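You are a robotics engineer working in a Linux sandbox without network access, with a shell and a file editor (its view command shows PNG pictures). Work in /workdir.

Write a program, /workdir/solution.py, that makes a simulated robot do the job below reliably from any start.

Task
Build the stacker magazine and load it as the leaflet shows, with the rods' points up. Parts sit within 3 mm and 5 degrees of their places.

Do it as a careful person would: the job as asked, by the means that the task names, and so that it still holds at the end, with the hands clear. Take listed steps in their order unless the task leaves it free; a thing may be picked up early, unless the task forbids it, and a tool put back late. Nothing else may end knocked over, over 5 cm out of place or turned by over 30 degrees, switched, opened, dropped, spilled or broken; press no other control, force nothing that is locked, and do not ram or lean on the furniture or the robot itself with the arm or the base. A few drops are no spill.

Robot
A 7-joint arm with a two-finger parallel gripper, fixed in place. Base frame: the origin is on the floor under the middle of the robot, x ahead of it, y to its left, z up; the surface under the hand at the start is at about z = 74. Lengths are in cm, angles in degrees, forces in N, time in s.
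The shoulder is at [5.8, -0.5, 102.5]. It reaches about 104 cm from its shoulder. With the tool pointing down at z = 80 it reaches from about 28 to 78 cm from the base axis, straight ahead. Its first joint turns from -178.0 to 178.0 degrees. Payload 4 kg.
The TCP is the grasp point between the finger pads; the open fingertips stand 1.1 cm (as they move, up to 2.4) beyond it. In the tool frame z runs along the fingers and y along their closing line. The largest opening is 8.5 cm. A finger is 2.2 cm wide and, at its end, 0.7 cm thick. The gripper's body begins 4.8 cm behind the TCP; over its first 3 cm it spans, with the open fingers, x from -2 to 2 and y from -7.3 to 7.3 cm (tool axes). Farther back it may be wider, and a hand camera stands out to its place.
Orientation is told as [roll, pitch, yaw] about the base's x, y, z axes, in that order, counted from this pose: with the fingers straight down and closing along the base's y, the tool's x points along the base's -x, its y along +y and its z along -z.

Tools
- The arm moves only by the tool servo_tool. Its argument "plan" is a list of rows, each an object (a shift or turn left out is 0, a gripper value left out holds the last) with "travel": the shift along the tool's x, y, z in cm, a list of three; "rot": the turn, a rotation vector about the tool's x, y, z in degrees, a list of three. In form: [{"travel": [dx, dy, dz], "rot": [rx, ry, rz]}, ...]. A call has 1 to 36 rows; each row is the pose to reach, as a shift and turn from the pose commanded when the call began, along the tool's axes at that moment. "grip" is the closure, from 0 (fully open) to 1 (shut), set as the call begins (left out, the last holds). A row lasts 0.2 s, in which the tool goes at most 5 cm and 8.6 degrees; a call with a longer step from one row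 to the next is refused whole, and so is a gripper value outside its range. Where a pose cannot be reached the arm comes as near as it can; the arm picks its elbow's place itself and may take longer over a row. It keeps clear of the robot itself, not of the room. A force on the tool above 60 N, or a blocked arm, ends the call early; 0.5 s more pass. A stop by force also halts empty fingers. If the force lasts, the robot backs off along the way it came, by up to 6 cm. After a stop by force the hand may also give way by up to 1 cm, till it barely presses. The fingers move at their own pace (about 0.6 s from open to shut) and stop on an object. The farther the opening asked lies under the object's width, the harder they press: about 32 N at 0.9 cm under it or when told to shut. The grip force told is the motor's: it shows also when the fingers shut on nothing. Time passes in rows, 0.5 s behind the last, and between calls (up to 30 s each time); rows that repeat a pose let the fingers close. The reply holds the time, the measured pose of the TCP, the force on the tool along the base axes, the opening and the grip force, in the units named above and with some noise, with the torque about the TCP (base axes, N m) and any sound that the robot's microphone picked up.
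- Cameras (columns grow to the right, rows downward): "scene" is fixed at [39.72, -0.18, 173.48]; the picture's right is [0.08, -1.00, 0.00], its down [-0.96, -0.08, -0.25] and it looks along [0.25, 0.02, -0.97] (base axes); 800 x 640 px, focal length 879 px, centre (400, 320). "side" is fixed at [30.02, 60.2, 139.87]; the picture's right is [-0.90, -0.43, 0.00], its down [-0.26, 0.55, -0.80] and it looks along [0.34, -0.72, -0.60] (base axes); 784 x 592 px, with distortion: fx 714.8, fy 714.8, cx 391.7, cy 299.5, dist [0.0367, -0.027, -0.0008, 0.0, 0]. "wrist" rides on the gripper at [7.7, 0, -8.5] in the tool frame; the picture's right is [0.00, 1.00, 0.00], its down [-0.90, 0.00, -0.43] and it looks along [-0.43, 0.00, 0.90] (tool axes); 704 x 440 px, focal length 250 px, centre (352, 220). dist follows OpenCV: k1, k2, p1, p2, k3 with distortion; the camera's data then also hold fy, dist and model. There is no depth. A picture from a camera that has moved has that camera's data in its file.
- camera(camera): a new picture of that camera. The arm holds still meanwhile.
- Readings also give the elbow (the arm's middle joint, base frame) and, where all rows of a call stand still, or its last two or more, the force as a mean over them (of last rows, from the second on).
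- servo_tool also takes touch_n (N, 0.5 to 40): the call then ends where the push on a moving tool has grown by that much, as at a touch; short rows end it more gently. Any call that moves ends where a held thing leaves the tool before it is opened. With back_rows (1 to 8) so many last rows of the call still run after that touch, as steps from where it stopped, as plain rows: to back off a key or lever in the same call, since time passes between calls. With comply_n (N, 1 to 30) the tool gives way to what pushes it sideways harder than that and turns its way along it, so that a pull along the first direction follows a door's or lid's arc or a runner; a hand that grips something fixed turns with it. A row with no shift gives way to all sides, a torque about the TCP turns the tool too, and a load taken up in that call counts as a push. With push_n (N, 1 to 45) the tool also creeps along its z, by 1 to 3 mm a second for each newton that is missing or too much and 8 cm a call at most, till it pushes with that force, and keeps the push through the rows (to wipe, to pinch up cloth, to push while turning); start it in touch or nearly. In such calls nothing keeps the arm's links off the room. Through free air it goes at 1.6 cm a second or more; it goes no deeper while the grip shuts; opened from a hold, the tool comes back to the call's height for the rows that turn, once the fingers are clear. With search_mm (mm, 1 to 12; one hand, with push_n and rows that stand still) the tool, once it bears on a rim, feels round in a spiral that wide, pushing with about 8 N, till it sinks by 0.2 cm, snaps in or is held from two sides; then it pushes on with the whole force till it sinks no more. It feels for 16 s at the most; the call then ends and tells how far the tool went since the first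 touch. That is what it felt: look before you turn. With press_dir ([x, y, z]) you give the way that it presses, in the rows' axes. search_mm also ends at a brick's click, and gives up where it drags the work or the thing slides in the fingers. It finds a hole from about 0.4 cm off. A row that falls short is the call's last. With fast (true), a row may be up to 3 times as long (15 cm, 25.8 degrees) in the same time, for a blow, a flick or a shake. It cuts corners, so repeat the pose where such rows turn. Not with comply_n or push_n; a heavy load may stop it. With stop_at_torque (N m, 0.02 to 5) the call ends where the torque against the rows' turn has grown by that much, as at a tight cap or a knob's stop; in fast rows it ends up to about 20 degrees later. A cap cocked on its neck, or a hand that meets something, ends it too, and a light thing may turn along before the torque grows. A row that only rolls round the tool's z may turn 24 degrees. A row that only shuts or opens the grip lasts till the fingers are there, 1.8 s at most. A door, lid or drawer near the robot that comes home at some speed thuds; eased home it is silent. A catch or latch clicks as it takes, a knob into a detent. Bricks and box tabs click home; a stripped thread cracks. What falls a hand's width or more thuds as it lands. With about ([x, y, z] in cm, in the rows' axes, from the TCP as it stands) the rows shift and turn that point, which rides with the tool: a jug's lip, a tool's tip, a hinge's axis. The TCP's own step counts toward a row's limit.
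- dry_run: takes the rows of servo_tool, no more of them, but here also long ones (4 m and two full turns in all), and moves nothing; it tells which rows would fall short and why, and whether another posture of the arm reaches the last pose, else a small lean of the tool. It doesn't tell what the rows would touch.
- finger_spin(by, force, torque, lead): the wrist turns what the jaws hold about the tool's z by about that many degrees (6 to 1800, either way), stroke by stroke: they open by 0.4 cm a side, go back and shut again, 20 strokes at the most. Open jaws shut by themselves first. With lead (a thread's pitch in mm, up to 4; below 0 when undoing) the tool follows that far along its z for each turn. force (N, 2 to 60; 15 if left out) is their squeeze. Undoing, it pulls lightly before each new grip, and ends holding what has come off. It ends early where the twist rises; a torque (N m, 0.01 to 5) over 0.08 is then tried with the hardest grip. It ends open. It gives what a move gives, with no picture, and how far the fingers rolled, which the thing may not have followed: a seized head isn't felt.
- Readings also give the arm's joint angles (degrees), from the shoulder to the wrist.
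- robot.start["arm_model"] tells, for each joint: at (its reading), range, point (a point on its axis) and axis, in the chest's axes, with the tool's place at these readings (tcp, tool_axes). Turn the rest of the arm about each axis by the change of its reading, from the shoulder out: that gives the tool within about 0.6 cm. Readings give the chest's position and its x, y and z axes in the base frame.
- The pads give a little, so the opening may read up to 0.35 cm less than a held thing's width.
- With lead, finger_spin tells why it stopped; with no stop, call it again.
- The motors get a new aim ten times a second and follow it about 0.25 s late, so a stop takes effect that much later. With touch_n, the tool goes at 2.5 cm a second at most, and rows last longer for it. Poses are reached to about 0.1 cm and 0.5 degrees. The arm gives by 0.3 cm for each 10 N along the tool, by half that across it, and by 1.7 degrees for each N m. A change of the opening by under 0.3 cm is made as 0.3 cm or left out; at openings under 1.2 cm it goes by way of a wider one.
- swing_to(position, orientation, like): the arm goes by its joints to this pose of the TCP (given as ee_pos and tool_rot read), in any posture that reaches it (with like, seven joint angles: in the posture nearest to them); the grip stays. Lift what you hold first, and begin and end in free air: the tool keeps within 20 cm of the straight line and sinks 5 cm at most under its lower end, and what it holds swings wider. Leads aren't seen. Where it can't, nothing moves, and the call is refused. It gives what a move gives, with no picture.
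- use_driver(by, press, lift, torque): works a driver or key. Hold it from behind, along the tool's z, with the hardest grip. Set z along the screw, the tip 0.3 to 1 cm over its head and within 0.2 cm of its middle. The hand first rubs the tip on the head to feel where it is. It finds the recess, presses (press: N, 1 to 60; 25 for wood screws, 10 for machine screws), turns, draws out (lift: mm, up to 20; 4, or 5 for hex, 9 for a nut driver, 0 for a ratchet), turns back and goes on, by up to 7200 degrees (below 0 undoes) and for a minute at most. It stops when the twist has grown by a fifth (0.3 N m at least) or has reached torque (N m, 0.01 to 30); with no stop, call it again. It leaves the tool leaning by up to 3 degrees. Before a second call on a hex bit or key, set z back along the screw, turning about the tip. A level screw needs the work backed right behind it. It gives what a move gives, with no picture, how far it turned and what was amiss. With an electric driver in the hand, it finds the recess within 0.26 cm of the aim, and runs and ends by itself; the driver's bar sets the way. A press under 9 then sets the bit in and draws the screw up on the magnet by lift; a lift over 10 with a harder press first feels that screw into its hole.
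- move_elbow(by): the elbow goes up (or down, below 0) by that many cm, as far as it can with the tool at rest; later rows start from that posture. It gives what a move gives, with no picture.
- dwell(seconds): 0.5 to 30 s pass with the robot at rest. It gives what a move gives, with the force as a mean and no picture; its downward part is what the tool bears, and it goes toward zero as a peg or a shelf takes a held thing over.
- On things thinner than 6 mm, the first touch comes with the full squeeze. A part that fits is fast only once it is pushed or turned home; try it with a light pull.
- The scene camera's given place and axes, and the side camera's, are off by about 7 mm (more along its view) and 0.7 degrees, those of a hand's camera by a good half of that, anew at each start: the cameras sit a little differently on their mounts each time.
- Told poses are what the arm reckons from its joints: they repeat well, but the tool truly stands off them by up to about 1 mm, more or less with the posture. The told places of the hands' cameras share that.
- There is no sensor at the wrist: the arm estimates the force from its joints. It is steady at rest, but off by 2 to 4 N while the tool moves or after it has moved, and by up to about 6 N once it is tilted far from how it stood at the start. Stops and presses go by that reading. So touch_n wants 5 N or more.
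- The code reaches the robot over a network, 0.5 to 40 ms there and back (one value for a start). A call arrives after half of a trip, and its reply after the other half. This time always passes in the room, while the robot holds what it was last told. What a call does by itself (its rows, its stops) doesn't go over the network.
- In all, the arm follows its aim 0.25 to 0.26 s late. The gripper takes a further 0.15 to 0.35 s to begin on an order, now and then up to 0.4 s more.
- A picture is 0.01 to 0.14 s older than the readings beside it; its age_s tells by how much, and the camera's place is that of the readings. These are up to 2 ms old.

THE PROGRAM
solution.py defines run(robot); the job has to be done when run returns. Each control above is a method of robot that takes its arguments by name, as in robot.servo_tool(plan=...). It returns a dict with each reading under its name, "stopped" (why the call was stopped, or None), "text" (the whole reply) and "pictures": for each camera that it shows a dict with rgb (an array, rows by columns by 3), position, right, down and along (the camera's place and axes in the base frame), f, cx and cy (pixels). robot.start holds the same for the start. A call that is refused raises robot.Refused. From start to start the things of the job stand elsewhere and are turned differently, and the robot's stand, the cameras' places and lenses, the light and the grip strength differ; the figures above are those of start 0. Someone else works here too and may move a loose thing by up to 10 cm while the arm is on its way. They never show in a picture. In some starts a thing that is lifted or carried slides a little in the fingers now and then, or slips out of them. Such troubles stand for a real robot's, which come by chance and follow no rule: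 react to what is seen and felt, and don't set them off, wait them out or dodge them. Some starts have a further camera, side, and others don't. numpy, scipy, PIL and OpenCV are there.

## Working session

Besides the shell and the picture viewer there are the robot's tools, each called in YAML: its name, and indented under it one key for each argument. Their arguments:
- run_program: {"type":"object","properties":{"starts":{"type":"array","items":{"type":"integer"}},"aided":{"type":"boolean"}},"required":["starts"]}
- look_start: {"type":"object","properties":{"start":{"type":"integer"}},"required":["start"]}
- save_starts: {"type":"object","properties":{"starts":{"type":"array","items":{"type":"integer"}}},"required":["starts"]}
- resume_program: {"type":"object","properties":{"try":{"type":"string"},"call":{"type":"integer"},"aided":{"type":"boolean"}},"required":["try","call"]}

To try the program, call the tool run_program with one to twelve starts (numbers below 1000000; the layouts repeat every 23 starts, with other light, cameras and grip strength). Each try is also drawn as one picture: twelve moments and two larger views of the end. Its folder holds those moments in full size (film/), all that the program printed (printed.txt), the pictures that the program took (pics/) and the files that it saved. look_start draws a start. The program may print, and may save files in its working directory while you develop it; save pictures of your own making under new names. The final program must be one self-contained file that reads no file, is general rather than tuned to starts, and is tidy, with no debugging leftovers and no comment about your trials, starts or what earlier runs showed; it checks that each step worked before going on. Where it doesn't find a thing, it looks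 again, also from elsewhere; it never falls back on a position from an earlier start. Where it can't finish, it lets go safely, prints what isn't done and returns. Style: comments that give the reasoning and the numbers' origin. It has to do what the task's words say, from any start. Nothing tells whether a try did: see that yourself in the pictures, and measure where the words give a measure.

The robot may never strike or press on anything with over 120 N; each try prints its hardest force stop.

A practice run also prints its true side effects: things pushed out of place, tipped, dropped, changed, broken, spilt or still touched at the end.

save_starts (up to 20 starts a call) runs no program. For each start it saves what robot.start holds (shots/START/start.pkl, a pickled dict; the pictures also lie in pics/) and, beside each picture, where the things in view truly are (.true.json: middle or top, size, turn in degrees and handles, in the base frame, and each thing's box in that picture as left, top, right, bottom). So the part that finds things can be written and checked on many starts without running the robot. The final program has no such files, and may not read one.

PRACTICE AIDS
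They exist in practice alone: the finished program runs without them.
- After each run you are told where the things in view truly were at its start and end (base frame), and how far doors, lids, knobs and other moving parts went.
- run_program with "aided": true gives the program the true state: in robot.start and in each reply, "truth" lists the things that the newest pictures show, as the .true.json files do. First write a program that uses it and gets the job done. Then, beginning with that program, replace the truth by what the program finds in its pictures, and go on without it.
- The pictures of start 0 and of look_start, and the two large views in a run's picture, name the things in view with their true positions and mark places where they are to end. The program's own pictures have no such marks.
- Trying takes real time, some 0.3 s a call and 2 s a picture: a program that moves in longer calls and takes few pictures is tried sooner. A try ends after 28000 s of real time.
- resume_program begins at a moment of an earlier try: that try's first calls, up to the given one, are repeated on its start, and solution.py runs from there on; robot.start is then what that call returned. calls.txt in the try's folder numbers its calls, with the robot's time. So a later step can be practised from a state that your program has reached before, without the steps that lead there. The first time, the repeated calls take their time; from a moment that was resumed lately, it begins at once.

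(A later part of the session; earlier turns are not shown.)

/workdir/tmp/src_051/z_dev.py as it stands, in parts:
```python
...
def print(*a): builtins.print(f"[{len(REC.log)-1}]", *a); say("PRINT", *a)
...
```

run_program:
  starts: [4014,4015,4016,4017,4018,4019,4020,4021,4022,4023,4024,4025]

```text
start 4014: the program ran to its end; ended at 492 s after 271 calls; force stops 0; side effects: none; picture: runs/052_start4014/film.png
truly, at the start (base frame, cm): guide rod middle [51.3, 33.8, 78.9], turned -118.0 degrees; guide rod middle [49.1, 29.7, 78.9], turned -118.0 degrees; guide rod middle [47.0, 25.6, 78.9], turned -118.0 degrees; guide rod middle [55.5, 31.5, 78.9], turned -118.0 degrees; guide rod middle [53.4, 27.5, 78.9], turned -118.0 degrees; guide rod middle [51.2, 23.4, 78.9], turned -118.0 degrees; lift plate middle [43.0, 3.3, 75.6], turned -102.0 degrees; sawn slug middle [72.3, 3.1, 75.0], turned 177.0 degrees; sawn slug middle [55.0, -26.6, 75.0], turned 75.0 degrees; spacer disc middle [63.4, -18.0, 75.6], turned -89.0 degrees; sawn slug middle [54.6, -12.6, 75.0], turned 120.0 degrees; sawn slug middle [71.4, -33.3, 75.0], turned -151.0 degrees; spacer disc middle [63.7, -26.4, 75.6], turned -89.0 degrees; pad rest middle [63.6, -22.2, 74.6], turned -89.0 degrees; plate rest middle [43.0, 3.3, 74.6], turned -102.0 degrees
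truly, at the end (base frame, cm): guide rod middle [57.7, 5.0, 79.1], turned -135.0 degrees; guide rod middle [61.3, -0.2, 79.1], turned 180.0 degrees; guide rod middle [61.3, 10.2, 79.1], turned -120.0 degrees; guide rod middle [57.7, -0.2, 79.1], turned -150.0 degrees; guide rod middle [57.7, 10.2, 79.1], turned -134.0 degrees; guide rod middle [61.3, 5.0, 79.1], turned -105.0 degrees; lift plate middle [59.5, 5.0, 77.0], turned -90.0 degrees; sawn slug middle [59.5, 7.7, 81.2], turned -93.0 degrees; sawn slug middle [59.5, 2.4, 78.4], turned -165.0 degrees; spacer disc middle [59.5, 7.7, 79.8], turned 46.0 degrees; sawn slug middle [59.5, 7.7, 78.4], turned -135.0 degrees; sawn slug middle [59.5, 2.4, 81.2], turned -31.0 degrees; spacer disc middle [59.6, 2.5, 79.8], turned 47.0 degrees; magazine base middle [59.5, 5.0, 75.3], turned -90.0 degrees; plate rest middle [43.0, 3.3, 74.6], turned -102.0 degrees; pad rest middle [63.5, -22.2, 74.6], turned -88.0 degrees
The magazine is built and loaded.

start 4015: the program ran to its end; ended at 494 s after 275 calls; force stops 0; side effects: none; picture: runs/052_start4015/film.png
truly, at the start (base frame, cm): guide rod middle [61.0, 37.6, 78.9], turned -129.0 degrees; guide rod middle [58.2, 34.0, 78.9], turned -129.0 degrees; guide rod middle [55.3, 30.4, 78.9], turned -129.0 degrees; guide rod middle [64.8, 34.6, 78.9], turned -129.0 degrees; guide rod middle [61.9, 31.0, 78.9], turned -129.0 degrees; guide rod middle [59.0, 27.4, 78.9], turned -129.0 degrees; lift plate middle [44.1, 6.2, 75.6], turned -86.0 degrees; sawn slug middle [72.6, -21.4, 75.0], turned 165.0 degrees; sawn slug middle [38.5, -9.2, 75.0], turned 130.0 degrees; spacer disc middle [62.5, -6.4, 75.6], turned -82.0 degrees; sawn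 slug middle [54.1, -10.0, 75.0], turned 151.0 degrees; sawn slug middle [74.0, -9.9, 75.0], turned 93.0 degrees; spacer disc middle [63.7, -14.7, 75.6], turned -82.0 degrees; rod block middle [60.0, 32.5, 75.5], turned -129.0 degrees; magazine base middle [59.5, 10.0, 75.3], turned -90.0 degrees
truly, at the end (base frame, cm): guide rod middle [57.7, 10.0, 79.1], turned -134.0 degrees; guide rod middle [61.3, 4.8, 79.1], turned -90.0 degrees; guide rod middle [61.3, 15.2, 79.1], turned -120.0 degrees; guide rod middle [57.7, 4.8, 79.1], turned -166.0 degrees; guide rod middle [57.7, 15.2, 79.1], turned -150.0 degrees; guide rod middle [61.3, 10.0, 79.1], turned -105.0 degrees; lift plate middle [59.5, 10.0, 77.0], turned -90.0 degrees; sawn slug middle [59.5, 7.4, 81.2], turned -90.0 degrees; sawn slug middle [59.5, 12.6, 78.4], turned -125.0 degrees; spacer disc middle [59.6, 12.6, 79.8], turned 53.0 degrees; sawn slug middle [59.6, 7.4, 78.4], turned -104.0 degrees; sawn slug middle [59.5, 12.6, 81.2], turned -162.0 degrees; spacer disc middle [59.5, 7.5, 79.8], turned 38.0 degrees; magazine base middle [59.5, 10.0, 75.3], turned -90.0 degrees; plate rest middle [44.0, 6.2, 74.6], turned -86.0 degrees; pad rest middle [63.1, -10.6, 74.6], turned -82.0 degrees
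The magazine is built and loaded.

start 4016: the program ran to its end; ended at 681 s after 397 calls; force stops 0; side effects: none; picture: runs/052_start4016/film.png
truly, at the start (base frame, cm): guide rod middle [46.7, 40.8, 78.9], turned -85.0 degrees; guide rod middle [47.1, 36.2, 78.9], turned -85.0 degrees; guide rod middle [47.6, 31.6, 78.9], turned -85.0 degrees; guide rod middle [51.5, 41.2, 78.9], turned -85.0 degrees; guide rod middle [51.9, 36.6, 78.9], turned -85.0 degrees; guide rod middle [52.3, 32.1, 78.9], turned -85.0 degrees; lift plate middle [43.8, 14.8, 75.6], turned -92.0 degrees; sawn slug middle [67.1, 9.1, 75.0], turned -75.0 degrees; sawn slug middle [35.1, 4.3, 75.0], turned 151.0 degrees; spacer disc middle [71.8, -1.7, 75.6], turned -95.0 degrees; sawn slug middle [43.1, -17.4, 75.0], turned -59.0 degrees; sawn slug middle [41.3, -6.7, 75.0], turned -100.0 degrees; spacer disc middle [71.0, -10.1, 75.6], turned -95.0 degrees; rod block middle [49.5, 36.4, 75.5], turned -85.0 degrees; plate rest middle [43.8, 14.8, 74.6], turned -92.0 degrees; magazine base middle [54.5, 15.0, 75.3], turned -90.0 degrees
truly, at the end (base frame, cm): guide rod middle [52.7, 20.2, 79.1], turned -105.0 degrees; guide rod middle [56.3, 15.0, 79.1], turned -92.0 degrees; guide rod middle [56.3, 20.2, 79.1], turned -120.0 degrees; guide rod middle [52.7, 9.8, 79.1], turned -120.0 degrees; guide rod middle [52.7, 15.0, 79.1], turned -150.0 degrees; guide rod middle [56.3, 9.8, 79.1], turned -105.0 degrees; lift plate middle [54.5, 15.0, 77.0], turned -90.0 degrees; sawn slug middle [54.5, 12.4, 81.2], turned 15.0 degrees; sawn slug middle [54.5, 17.5, 78.4], turned -135.0 degrees; spacer disc middle [54.4, 12.5, 79.8], turned 54.0 degrees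; sawn slug middle [54.5, 17.6, 81.2], turned 63.0 degrees; sawn slug middle [54.4, 12.4, 78.4], turned -3.0 degrees; spacer disc middle [54.5, 17.7, 79.8], turned 39.0 degrees; magazine base middle [54.5, 15.0, 75.3], turned -90.0 degrees; plate rest middle [43.8, 14.8, 74.6], turned -92.0 degrees; rod block middle [49.5, 36.4, 75.5], turned -85.0 degrees
the slug slipped out of the fingers; looking again
the slug slipped out of the fingers; looking again
the slug slipped out of the fingers; looking again
The magazine is built and loaded.

start 4017: the program ran to its end; ended at 553 s after 308 calls; force stops 0; side effects: none; picture: runs/052_start4017/film.png
truly, at the start (base frame, cm): guide rod middle [52.5, 29.3, 78.9], turned -63.0 degrees; guide rod middle [54.6, 25.2, 78.9], turned -63.0 degrees; guide rod middle [56.6, 21.1, 78.9], turned -63.0 degrees; guide rod middle [56.7, 31.5, 78.9], turned -63.0 degrees; guide rod middle [58.8, 27.4, 78.9], turned -63.0 degrees; guide rod middle [60.9, 23.3, 78.9], turned -63.0 degrees; lift plate middle [80.8, 10.3, 74.4], turned -99.0 degrees; sawn slug middle [60.5, -12.4, 75.0], turned 47.0 degrees; sawn slug middle [58.4, -31.9, 75.0], turned -68.0 degrees; spacer disc middle [73.6, -11.7, 75.6], turned -66.0 degrees; sawn slug middle [50.4, -20.1, 75.0], turned 81.0 degrees; sawn slug middle [60.9, -22.2, 75.0], turned -174.0 degrees; spacer disc middle [77.0, -19.4, 75.6], turned -66.0 degrees; plate rest middle [57.5, 5.0, 74.6], turned -90.0 degrees; magazine base middle [69.5, 5.0, 75.3], turned -90.0 degrees; pad rest middle [75.3, -15.6, 74.6], turned -66.0 degrees
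truly, at the end (base frame, cm): guide rod middle [71.3, -0.2, 79.1], turned -135.0 degrees; guide rod middle [71.3, 10.2, 79.1], turned -120.0 degrees; guide rod middle [71.3, 5.0, 79.1], turned -43.0 degrees; guide rod middle [67.7, -0.2, 79.1], turned -90.0 degrees; guide rod middle [67.7, 10.2, 79.1], turned -136.0 degrees; guide rod middle [67.7, 5.0, 79.1], turned -90.0 degrees; lift plate middle [69.5, 5.1, 77.0], turned -90.0 degrees; sawn slug middle [69.5, 2.4, 78.4], turned 152.0 degrees; sawn slug middle [69.5, 2.4, 81.2], turned 52.0 degrees; spacer disc middle [69.5, 7.7, 79.8], turned 54.0 degrees; sawn slug middle [69.5, 7.6, 78.4], turned -172.0 degrees; sawn slug middle [69.6, 7.6, 81.2], turned -69.0 degrees; spacer disc middle [69.5, 2.5, 79.8], turned 38.0 degrees; magazine base middle [69.5, 5.0, 75.3], turned -90.0 degrees; plate rest middle [57.5, 5.0, 74.6], turned -90.0 degrees; pad rest middle [75.3, -15.6, 74.6], turned -66.0 degrees
the fingers did not shut on the slug; looking again
The magazine is built and loaded.

start 4018: the program ran to its end; ended at 566 s after 318 calls; force stops 0; side effects: none; picture: runs/052_start4018/film.png
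truly, at the start (base frame, cm): guide rod middle [63.7, 34.6, 78.9], turned -95.0 degrees; guide rod middle [63.3, 30.0, 78.9], turned -95.0 degrees; guide rod middle [62.9, 25.4, 78.9], turned -95.0 degrees; guide rod middle [68.5, 34.2, 78.9], turned -95.0 degrees; guide rod middle [68.1, 29.6, 78.9], turned -95.0 degrees; guide rod middle [67.7, 25.0, 78.9], turned -95.0 degrees; lift plate middle [51.3, 31.3, 74.4], turned -87.0 degrees; sawn slug middle [82.9, -10.7, 75.0], turned 31.0 degrees; sawn slug middle [76.2, 12.3, 75.0], turned -2.0 degrees; spacer disc middle [71.1, -6.4, 75.6], turned -127.0 degrees; sawn slug middle [42.3, -7.8, 75.0], turned 70.0 degrees; sawn slug middle [54.0, -27.0, 75.0], turned -61.0 degrees; spacer disc middle [66.0, -13.1, 75.6], turned -127.0 degrees; plate rest middle [52.5, 10.0, 74.6], turned -90.0 degrees; magazine base middle [64.5, 10.0, 75.3], turned -90.0 degrees; pad rest middle [68.6, -9.8, 74.6], turned -127.0 degrees
truly, at the end (base frame, cm): guide rod middle [62.7, 15.2, 79.1], turned -107.0 degrees; guide rod middle [66.3, 10.0, 79.1], turned -90.0 degrees; guide rod middle [66.3, 15.2, 79.1], turned -120.0 degrees; guide rod middle [62.7, 4.8, 79.1], turned -90.0 degrees; guide rod middle [62.7, 10.0, 79.1], turned -106.0 degrees; guide rod middle [66.3, 4.8, 79.1], turned -105.0 degrees; lift plate middle [64.5, 10.1, 77.0], turned -90.0 degrees; sawn slug middle [64.5, 7.4, 81.2], turned 127.0 degrees; sawn slug middle [64.5, 12.6, 81.2], turned 71.0 degrees; spacer disc middle [64.5, 7.5, 79.8], turned -37.0 degrees; sawn slug middle [64.5, 12.6, 78.4], turned 175.0 degrees; sawn slug middle [64.5, 7.4, 78.4], turned 54.0 degrees; spacer disc middle [64.5, 12.7, 79.8], turned -52.0 degrees; magazine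 base middle [64.5, 10.0, 75.3], turned -90.0 degrees; plate rest middle [52.5, 10.0, 74.6], turned -90.0 degrees; rod block middle [65.7, 29.8, 75.5], turned -95.0 degrees
the slug slipped out of the fingers; looking again
The magazine is built and loaded.

start 4019: the program ran to its end; ended at 583 s after 329 calls; force stops 0; side effects: none; picture: runs/052_start4019/film.png
truly, at the start (base frame, cm): guide rod middle [50.1, 32.1, 78.9], turned -89.0 degrees; guide rod middle [50.2, 27.5, 78.9], turned -89.0 degrees; guide rod middle [50.3, 22.9, 78.9], turned -89.0 degrees; guide rod middle [54.9, 32.2, 78.9], turned -89.0 degrees; guide rod middle [55.0, 27.6, 78.9], turned -89.0 degrees; guide rod middle [55.1, 23.0, 78.9], turned -89.0 degrees; lift plate middle [40.4, -4.3, 74.4], turned -95.0 degrees; sawn slug middle [59.3, -32.9, 75.0], turned 106.0 degrees; sawn slug middle [71.8, -16.1, 75.0], turned 176.0 degrees; spacer disc middle [61.2, -11.5, 75.6], turned -91.0 degrees; sawn slug middle [53.8, -14.8, 75.0], turned 89.0 degrees; sawn slug middle [78.4, -26.6, 75.0], turned 39.0 degrees; spacer disc middle [61.1, -19.9, 75.6], turned -91.0 degrees; rod block middle [52.6, 27.5, 75.5], turned -89.0 degrees; plate rest middle [47.5, 5.0, 74.6], turned -90.0 degrees
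truly, at the end (base frame, cm): guide rod middle [57.7, 10.2, 79.1], turned -105.0 degrees; guide rod middle [61.3, 5.0, 79.1], turned -89.0 degrees; guide rod middle [61.3, 10.3, 79.1], turned -120.0 degrees; guide rod middle [57.7, -0.2, 79.1], turned -121.0 degrees; guide rod middle [57.7, 5.0, 79.1], turned -149.0 degrees; guide rod middle [61.3, -0.2, 79.1], turned 165.0 degrees; lift plate middle [59.5, 5.0, 77.0], turned 90.0 degrees; sawn slug middle [59.5, 2.5, 78.4], turned -112.0 degrees; sawn slug middle [59.6, 7.8, 81.2], turned -81.0 degrees; spacer disc middle [59.6, 7.7, 79.8], turned 60.0 degrees; sawn slug middle [59.5, 7.6, 78.4], turned -165.0 degrees; sawn slug middle [59.6, 2.4, 81.2], turned 143.0 degrees; spacer disc middle [59.5, 2.5, 79.8], turned 44.0 degrees; magazine base middle [59.5, 5.0, 75.3], turned -90.0 degrees; plate rest middle [47.5, 5.0, 74.6], turned -90.0 degrees; leaflet middle [83.4, 10.7, 87.3], turned -88.0 degrees
the slug slipped out of the fingers; looking again
The magazine is built and loaded.

start 4020: the program ran to its end; ended at 498 s after 273 calls; force stops 0; side effects: none; picture: runs/052_start4020/film.png
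truly, at the start (base frame, cm): guide rod middle [61.2, 44.2, 78.9], turned -73.0 degrees; guide rod middle [62.5, 39.8, 78.9], turned -73.0 degrees; guide rod middle [63.9, 35.4, 78.9], turned -73.0 degrees; guide rod middle [65.8, 45.6, 78.9], turned -73.0 degrees; guide rod middle [67.1, 41.2, 78.9], turned -73.0 degrees; guide rod middle [68.5, 36.8, 78.9], turned -73.0 degrees; lift plate middle [41.1, 20.2, 74.4], turned 87.0 degrees; sawn slug middle [45.0, 0.5, 75.0], turned -178.0 degrees; sawn slug middle [77.5, -11.0, 75.0], turned 119.0 degrees; spacer disc middle [66.8, -5.7, 75.6], turned -73.0 degrees; sawn slug middle [54.4, -16.3, 75.0], turned 169.0 degrees; sawn slug middle [72.2, 16.2, 75.0], turned -27.0 degrees; spacer disc middle [69.3, -13.7, 75.6], turned -73.0 degrees; magazine base middle [59.5, 15.0, 75.3], turned -90.0 degrees; plate rest middle [47.5, 15.0, 74.6], turned -90.0 degrees; pad rest middle [68.0, -9.7, 74.6], turned -73.0 degrees
truly, at the end (base frame, cm): guide rod middle [61.3, 9.8, 79.1], turned -75.0 degrees; guide rod middle [61.3, 15.0, 79.1], turned -120.0 degrees; guide rod middle [61.3, 20.2, 79.1], turned -119.0 degrees; guide rod middle [57.7, 9.8, 79.1], turned -90.0 degrees; guide rod middle [57.7, 15.0, 79.1], turned -90.0 degrees; guide rod middle [57.7, 20.2, 79.1], turned -120.0 degrees; lift plate middle [59.5, 15.0, 77.0], turned 90.0 degrees; sawn slug middle [59.5, 17.7, 78.4], turned -87.0 degrees; sawn slug middle [59.6, 12.4, 81.2], turned -136.0 degrees; spacer disc middle [59.5, 17.7, 79.8], turned 47.0 degrees; sawn slug middle [59.5, 12.4, 78.4], turned -86.0 degrees; sawn slug middle [59.6, 17.6, 81.2], turned 48.0 degrees; spacer disc middle [59.6, 12.4, 79.8], turned 47.0 degrees; magazine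 base middle [59.5, 15.0, 75.3], turned -90.0 degrees; plate rest middle [47.5, 15.0, 74.6], turned -90.0 degrees; pad rest middle [68.0, -9.7, 74.6], turned -73.0 degrees
The magazine is built and loaded.

start 4021: the program ran to its end; ended at 494 s after 275 calls; force stops 0; side effects: none; picture: runs/052_start4021/film.png
truly, at the start (base frame, cm): guide rod middle [52.1, 41.3, 78.9], turned -95.0 degrees; guide rod middle [51.6, 36.7, 78.9], turned -95.0 degrees; guide rod middle [51.2, 32.1, 78.9], turned -95.0 degrees; guide rod middle [56.8, 40.8, 78.9], turned -95.0 degrees; guide rod middle [56.4, 36.2, 78.9], turned -95.0 degrees; guide rod middle [56.0, 31.7, 78.9], turned -95.0 degrees; lift plate middle [44.3, 17.3, 75.1], turned -72.0 degrees; sawn slug middle [41.5, -0.7, 75.0], turned 1.0 degrees; sawn slug middle [56.6, -20.8, 75.0], turned 95.0 degrees; spacer disc middle [66.3, -6.4, 75.6], turned -104.0 degrees; sawn slug middle [48.0, -18.9, 75.0], turned 36.0 degrees; sawn slug middle [50.3, -7.1, 75.0], turned -135.0 degrees; spacer disc middle [64.2, -14.6, 75.6], turned -104.0 degrees; plate rest middle [47.7, 18.3, 74.6], turned -86.0 degrees; magazine base middle [59.5, 15.0, 75.3], turned -90.0 degrees; pad rest middle [65.2, -10.5, 74.6], turned -104.0 degrees
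truly, at the end (base frame, cm): guide rod middle [57.7, 20.2, 79.1], turned -120.0 degrees; guide rod middle [61.3, 15.0, 79.1], turned -90.0 degrees; guide rod middle [61.3, 20.2, 79.1], turned -120.0 degrees; guide rod middle [57.7, 9.8, 79.1], turned -135.0 degrees; guide rod middle [57.7, 15.0, 79.1], turned -150.0 degrees; guide rod middle [61.3, 9.8, 79.1], turned -105.0 degrees; lift plate middle [59.5, 15.0, 77.0], turned -90.0 degrees; sawn slug middle [59.5, 17.6, 78.4], turned 91.0 degrees; sawn slug middle [59.6, 12.5, 81.2], turned -159.0 degrees; spacer disc middle [59.6, 12.4, 79.8], turned -44.0 degrees; sawn slug middle [59.5, 17.6, 81.2], turned 156.0 degrees; sawn slug middle [59.5, 12.4, 78.4], turned -30.0 degrees; spacer disc middle [59.5, 17.7, 79.8], turned 45.0 degrees; magazine base middle [59.5, 15.0, 75.3], turned -90.0 degrees; leaflet middle [78.7, 25.0, 87.3], turned -90.0 degrees; plate rest middle [47.7, 18.3, 74.6], turned -86.0 degrees
The magazine is built and loaded.

start 4022: the program ran to its end; ended at 490 s after 273 calls; force stops 0; side effects: none; picture: runs/052_start4022/film.png
truly, at the start (base frame, cm): guide rod middle [61.8, 28.7, 78.9], turned -91.0 degrees; guide rod middle [61.7, 24.1, 78.9], turned -91.0 degrees; guide rod middle [61.6, 19.5, 78.9], turned -91.0 degrees; guide rod middle [66.6, 28.7, 78.9], turned -91.0 degrees; guide rod middle [66.5, 24.1, 78.9], turned -91.0 degrees; guide rod middle [66.4, 19.5, 78.9], turned -91.0 degrees; lift plate middle [50.5, 15.5, 75.1], turned 110.0 degrees; sawn slug middle [62.2, -26.1, 75.0], turned -109.0 degrees; sawn slug middle [54.9, -35.1, 75.0], turned -110.0 degrees; spacer disc middle [69.8, -22.7, 75.6], turned -82.0 degrees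; sawn slug middle [77.4, -8.3, 75.0], turned 138.0 degrees; sawn slug middle [80.9, -17.2, 75.0], turned 58.0 degrees; spacer disc middle [71.0, -31.1, 75.6], turned -82.0 degrees; pad rest middle [70.4, -26.9, 74.6], turned -82.0 degrees; plate rest middle [52.5, 0.0, 74.6], turned -90.0 degrees; magazine base middle [64.5, 0.0, 75.3], turned -90.0 degrees
truly, at the end (base frame, cm): guide rod middle [66.3, -5.2, 79.1], turned -166.0 degrees; guide rod middle [66.3, 0.0, 79.1], turned 179.0 degrees; guide rod middle [66.3, 5.2, 79.1], turned -135.0 degrees; guide rod middle [62.7, -5.2, 79.1], turned -120.0 degrees; guide rod middle [62.7, 0.0, 79.1], turned -150.0 degrees; guide rod middle [62.7, 5.2, 79.1], turned -150.0 degrees; lift plate middle [64.5, 0.0, 77.0], turned 90.0 degrees; sawn slug middle [64.5, -2.5, 78.4], turned -170.0 degrees; sawn slug middle [64.5, 2.6, 78.4], turned 10.0 degrees; spacer disc middle [64.5, 2.7, 79.8], turned 53.0 degrees; sawn slug middle [64.5, 2.6, 81.2], turned -132.0 degrees; sawn slug middle [64.5, -2.6, 81.2], turned -17.0 degrees; spacer disc middle [64.5, -2.6, 79.8], turned -142.0 degrees; magazine base middle [64.5, 0.0, 75.3], turned -90.0 degrees; plate rest middle [52.5, 0.0, 74.6], turned -90.0 degrees; pad rest middle [70.4, -26.9, 74.6], turned -82.0 degrees
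The magazine is built and loaded.

start 4023: the program ran to its end; ended at 492 s after 271 calls; force stops 0; side effects: none; picture: runs/052_start4023/film.png
truly, at the start (base frame, cm): guide rod middle [49.0, 25.7, 78.9], turned -93.0 degrees; guide rod middle [48.7, 21.1, 78.9], turned -93.0 degrees; guide rod middle [48.5, 16.5, 78.9], turned -93.0 degrees; guide rod middle [53.8, 25.4, 78.9], turned -93.0 degrees; guide rod middle [53.5, 20.9, 78.9], turned -93.0 degrees; guide rod middle [53.3, 16.3, 78.9], turned -93.0 degrees; lift plate middle [39.4, 7.2, 75.3], turned 76.0 degrees; sawn slug middle [51.9, -32.7, 75.0], turned 17.0 degrees; sawn slug middle [37.8, -16.5, 75.0], turned 78.0 degrees; spacer disc middle [59.9, -16.0, 75.6], turned -85.0 degrees; sawn slug middle [38.9, -28.4, 75.0], turned -118.0 degrees; sawn slug middle [67.9, -24.3, 75.0], turned -82.0 degrees; spacer disc middle [60.7, -24.4, 75.6], turned -85.0 degrees; pad rest middle [60.3, -20.2, 74.6], turned -85.0 degrees; plate rest middle [43.1, -0.3, 74.6], turned -89.0 degrees; magazine base middle [54.5, 0.0, 75.3], turned -90.0 degrees
truly, at the end (base frame, cm): guide rod middle [52.7, 5.2, 79.1], turned -120.0 degrees; guide rod middle [56.3, 0.0, 79.1], turned -180.0 degrees; guide rod middle [56.3, 5.2, 79.1], turned -135.0 degrees; guide rod middle [52.7, -5.2, 79.1], turned -120.0 degrees; guide rod middle [52.7, 0.0, 79.1], turned -150.0 degrees; guide rod middle [56.3, -5.2, 79.1], turned 165.0 degrees; lift plate middle [54.5, 0.0, 77.0], turned 90.0 degrees; sawn slug middle [54.5, 2.6, 81.2], turned 137.0 degrees; sawn slug middle [54.5, 2.6, 78.4], turned -162.0 degrees; spacer disc middle [54.5, 2.7, 79.8], turned 50.0 degrees; sawn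 slug middle [54.6, -2.5, 78.4], turned -163.0 degrees; sawn slug middle [54.5, -2.6, 81.2], turned -127.0 degrees; spacer disc middle [54.6, -2.6, 79.8], turned -130.0 degrees; magazine base middle [54.5, 0.0, 75.3], turned -90.0 degrees; plate rest middle [43.0, -0.4, 74.6], turned -90.0 degrees; pad rest middle [60.3, -20.2, 74.6], turned -85.0 degrees
The magazine is built and loaded.

start 4024: the program ran to its end; ended at 507 s after 274 calls; force stops 0; side effects: none; picture: runs/052_start4024/film.png
truly, at the start (base frame, cm): guide rod middle [61.8, 36.1, 78.9], turned -118.0 degrees; guide rod middle [59.7, 32.0, 78.9], turned -118.0 degrees; guide rod middle [57.5, 27.9, 78.9], turned -118.0 degrees; guide rod middle [66.0, 33.8, 78.9], turned -118.0 degrees; guide rod middle [63.9, 29.7, 78.9], turned -118.0 degrees; guide rod middle [61.8, 25.7, 78.9], turned -118.0 degrees; lift plate middle [44.0, 4.5, 75.1], turned 123.0 degrees; sawn slug middle [48.5, -11.9, 75.0], turned -43.0 degrees; sawn slug middle [56.5, -16.5, 75.0], turned -92.0 degrees; spacer disc middle [67.6, -11.7, 75.6], turned -87.0 degrees; sawn slug middle [47.4, -20.3, 75.0], turned -94.0 degrees; sawn slug middle [44.2, -28.6, 75.0], turned 152.0 degrees; spacer disc middle [68.0, -20.1, 75.6], turned -87.0 degrees; plate rest middle [47.5, 5.0, 74.6], turned -90.0 degrees; magazine base middle [59.5, 5.0, 75.3], turned -90.0 degrees; rod block middle [61.8, 30.9, 75.5], turned -118.0 degrees
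truly, at the end (base frame, cm): guide rod middle [57.7, 5.0, 79.1], turned -135.0 degrees; guide rod middle [61.3, -0.2, 79.1], turned -82.0 degrees; guide rod middle [61.3, 10.3, 79.1], turned -120.0 degrees; guide rod middle [57.7, -0.2, 79.1], turned -135.0 degrees; guide rod middle [57.7, 10.2, 79.1], turned -135.0 degrees; guide rod middle [61.3, 5.0, 79.1], turned -105.0 degrees; lift plate middle [59.5, 5.1, 77.0], turned -90.0 degrees; sawn slug middle [59.5, 7.6, 78.4], turned 62.0 degrees; sawn slug middle [59.5, 2.4, 81.2], turned 9.0 degrees; spacer disc middle [59.5, 7.7, 79.8], turned 48.0 degrees; sawn slug middle [59.6, 2.4, 78.4], turned 26.0 degrees; sawn slug middle [59.6, 7.6, 81.2], turned -85.0 degrees; spacer disc middle [59.6, 2.5, 79.8], turned 48.0 degrees; magazine base middle [59.5, 5.0, 75.3], turned -90.0 degrees; plate rest middle [47.5, 5.0, 74.6], turned -90.0 degrees; leaflet middle [85.2, -2.8, 87.3], turned -93.0 degrees
The magazine is built and loaded.

start 4025: the program ran to its end; ended at 612 s after 342 calls; force stops 0; side effects: none; picture: runs/052_start4025/film.png
truly, at the start (base frame, cm): guide rod middle [70.4, 25.8, 78.9], turned -93.0 degrees; guide rod middle [70.1, 21.2, 78.9], turned -93.0 degrees; guide rod middle [69.9, 16.6, 78.9], turned -93.0 degrees; guide rod middle [75.2, 25.5, 78.9], turned -93.0 degrees; guide rod middle [74.9, 20.9, 78.9], turned -93.0 degrees; guide rod middle [74.7, 16.3, 78.9], turned -93.0 degrees; lift plate middle [53.6, -17.0, 74.4], turned -176.0 degrees; sawn slug middle [75.6, 5.0, 75.0], turned 140.0 degrees; sawn slug middle [75.6, -6.4, 75.0], turned -113.0 degrees; spacer disc middle [76.8, -13.9, 75.6], turned -94.0 degrees; sawn slug middle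 [41.9, 1.2, 75.0], turned -76.0 degrees; sawn slug middle [51.5, -27.2, 75.0], turned 27.0 degrees; spacer disc middle [76.1, -22.3, 75.6], turned -94.0 degrees; plate rest middle [52.5, 0.0, 74.6], turned -90.0 degrees
truly, at the end (base frame, cm): guide rod middle [66.3, -5.2, 79.1], turned -105.0 degrees; guide rod middle [66.3, 0.1, 79.1], turned 180.0 degrees; guide rod middle [66.3, 5.2, 79.1], turned -135.0 degrees; guide rod middle [62.7, -5.2, 79.1], turned -105.0 degrees; guide rod middle [62.7, 0.0, 79.1], turned -119.0 degrees; guide rod middle [62.7, 5.2, 79.1], turned -135.0 degrees; lift plate middle [64.5, 0.0, 77.0], turned -90.0 degrees; sawn slug middle [64.5, 2.6, 81.2], turned -130.0 degrees; sawn slug middle [64.6, -2.5, 81.2], turned 157.0 degrees; spacer disc middle [64.5, 2.7, 79.8], turned -48.0 degrees; sawn slug middle [64.5, 2.6, 78.4], turned 14.0 degrees; sawn slug middle [64.5, -2.7, 78.4], turned -33.0 degrees; spacer disc middle [64.5, -2.7, 79.8], turned -139.0 degrees; magazine base middle [64.5, 0.0, 75.3], turned -90.0 degrees; plate rest middle [52.5, 0.0, 74.6], turned -90.0 degrees; pad rest middle [76.4, -18.1, 74.6], turned -94.0 degrees
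The magazine is built and loaded.
```

```bash
cd /workdir; cmp solution.py runs/052_start4025/solution.py && echo "same file as tried"; grep -c "development wrapper" solution.py; ls runs/052_start4014/film; python - <<'E'
import cv2,glob,numpy as np
im=cv2.imread('/workdir/runs/052_start4016/film.png'); print(im.shape)
E
```

```text
same file as tried
0
00_0s.png
01_24s.png
02_57s.png
03_76s.png
04_103s.png
05_130s.png
06_168s.png
07_218s.png
08_274s.png
09_331s.png
10_415s.png
11_492s.png
(1000, 1280, 3)
```

View /workdir/runs/052_start4016/film.png

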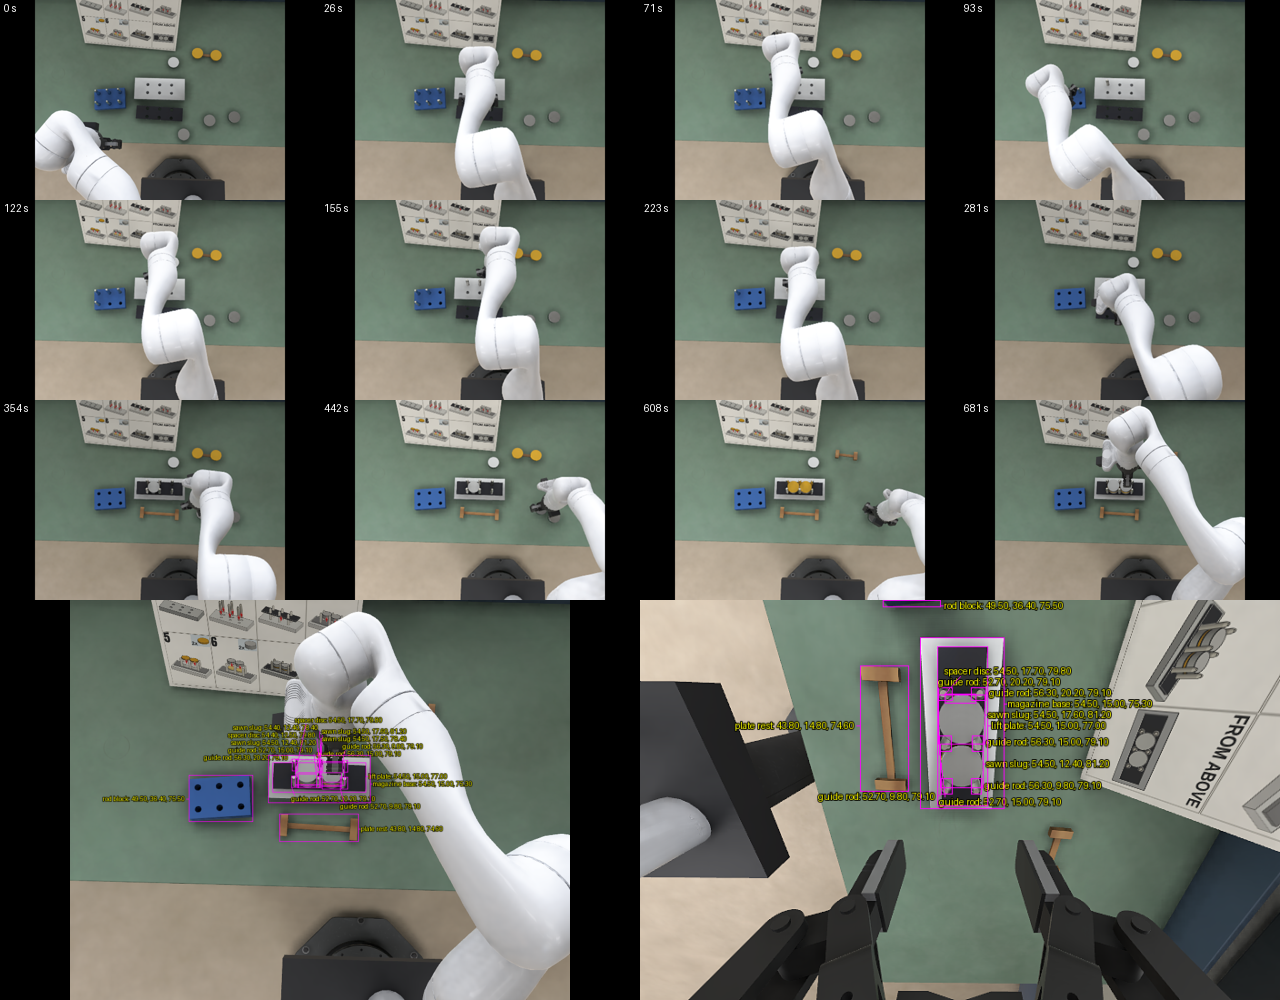

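```bash
cd /workdir && wc -l solution.py && md5sum solution.py && python3 -m py_compile solution.py && echo compiled && grep -nE "open\(|truth|pickle|imwrite|np\.save" solution.py | head; ls runs | grep '^052' ; for f in $(find runs/052* -name 'solution.py'); do md5sum $f; done | head -3
```

```text
1726 solution.py
751eae4e42aaee5a59f7520de029fdaf  solution.py
compiled
052_start4014
052_start4015
052_start4016
052_start4017
052_start4018
052_start4019
052_start4020
052_start4021
052_start4022
052_start4023
052_start4024
052_start4025
751eae4e42aaee5a59f7520de029fdaf  runs/052_start4014/solution.py
751eae4e42aaee5a59f7520de029fdaf  runs/052_start4015/solution.py
751eae4e42aaee5a59f7520de029fdaf  runs/052_start4016/solution.py
```

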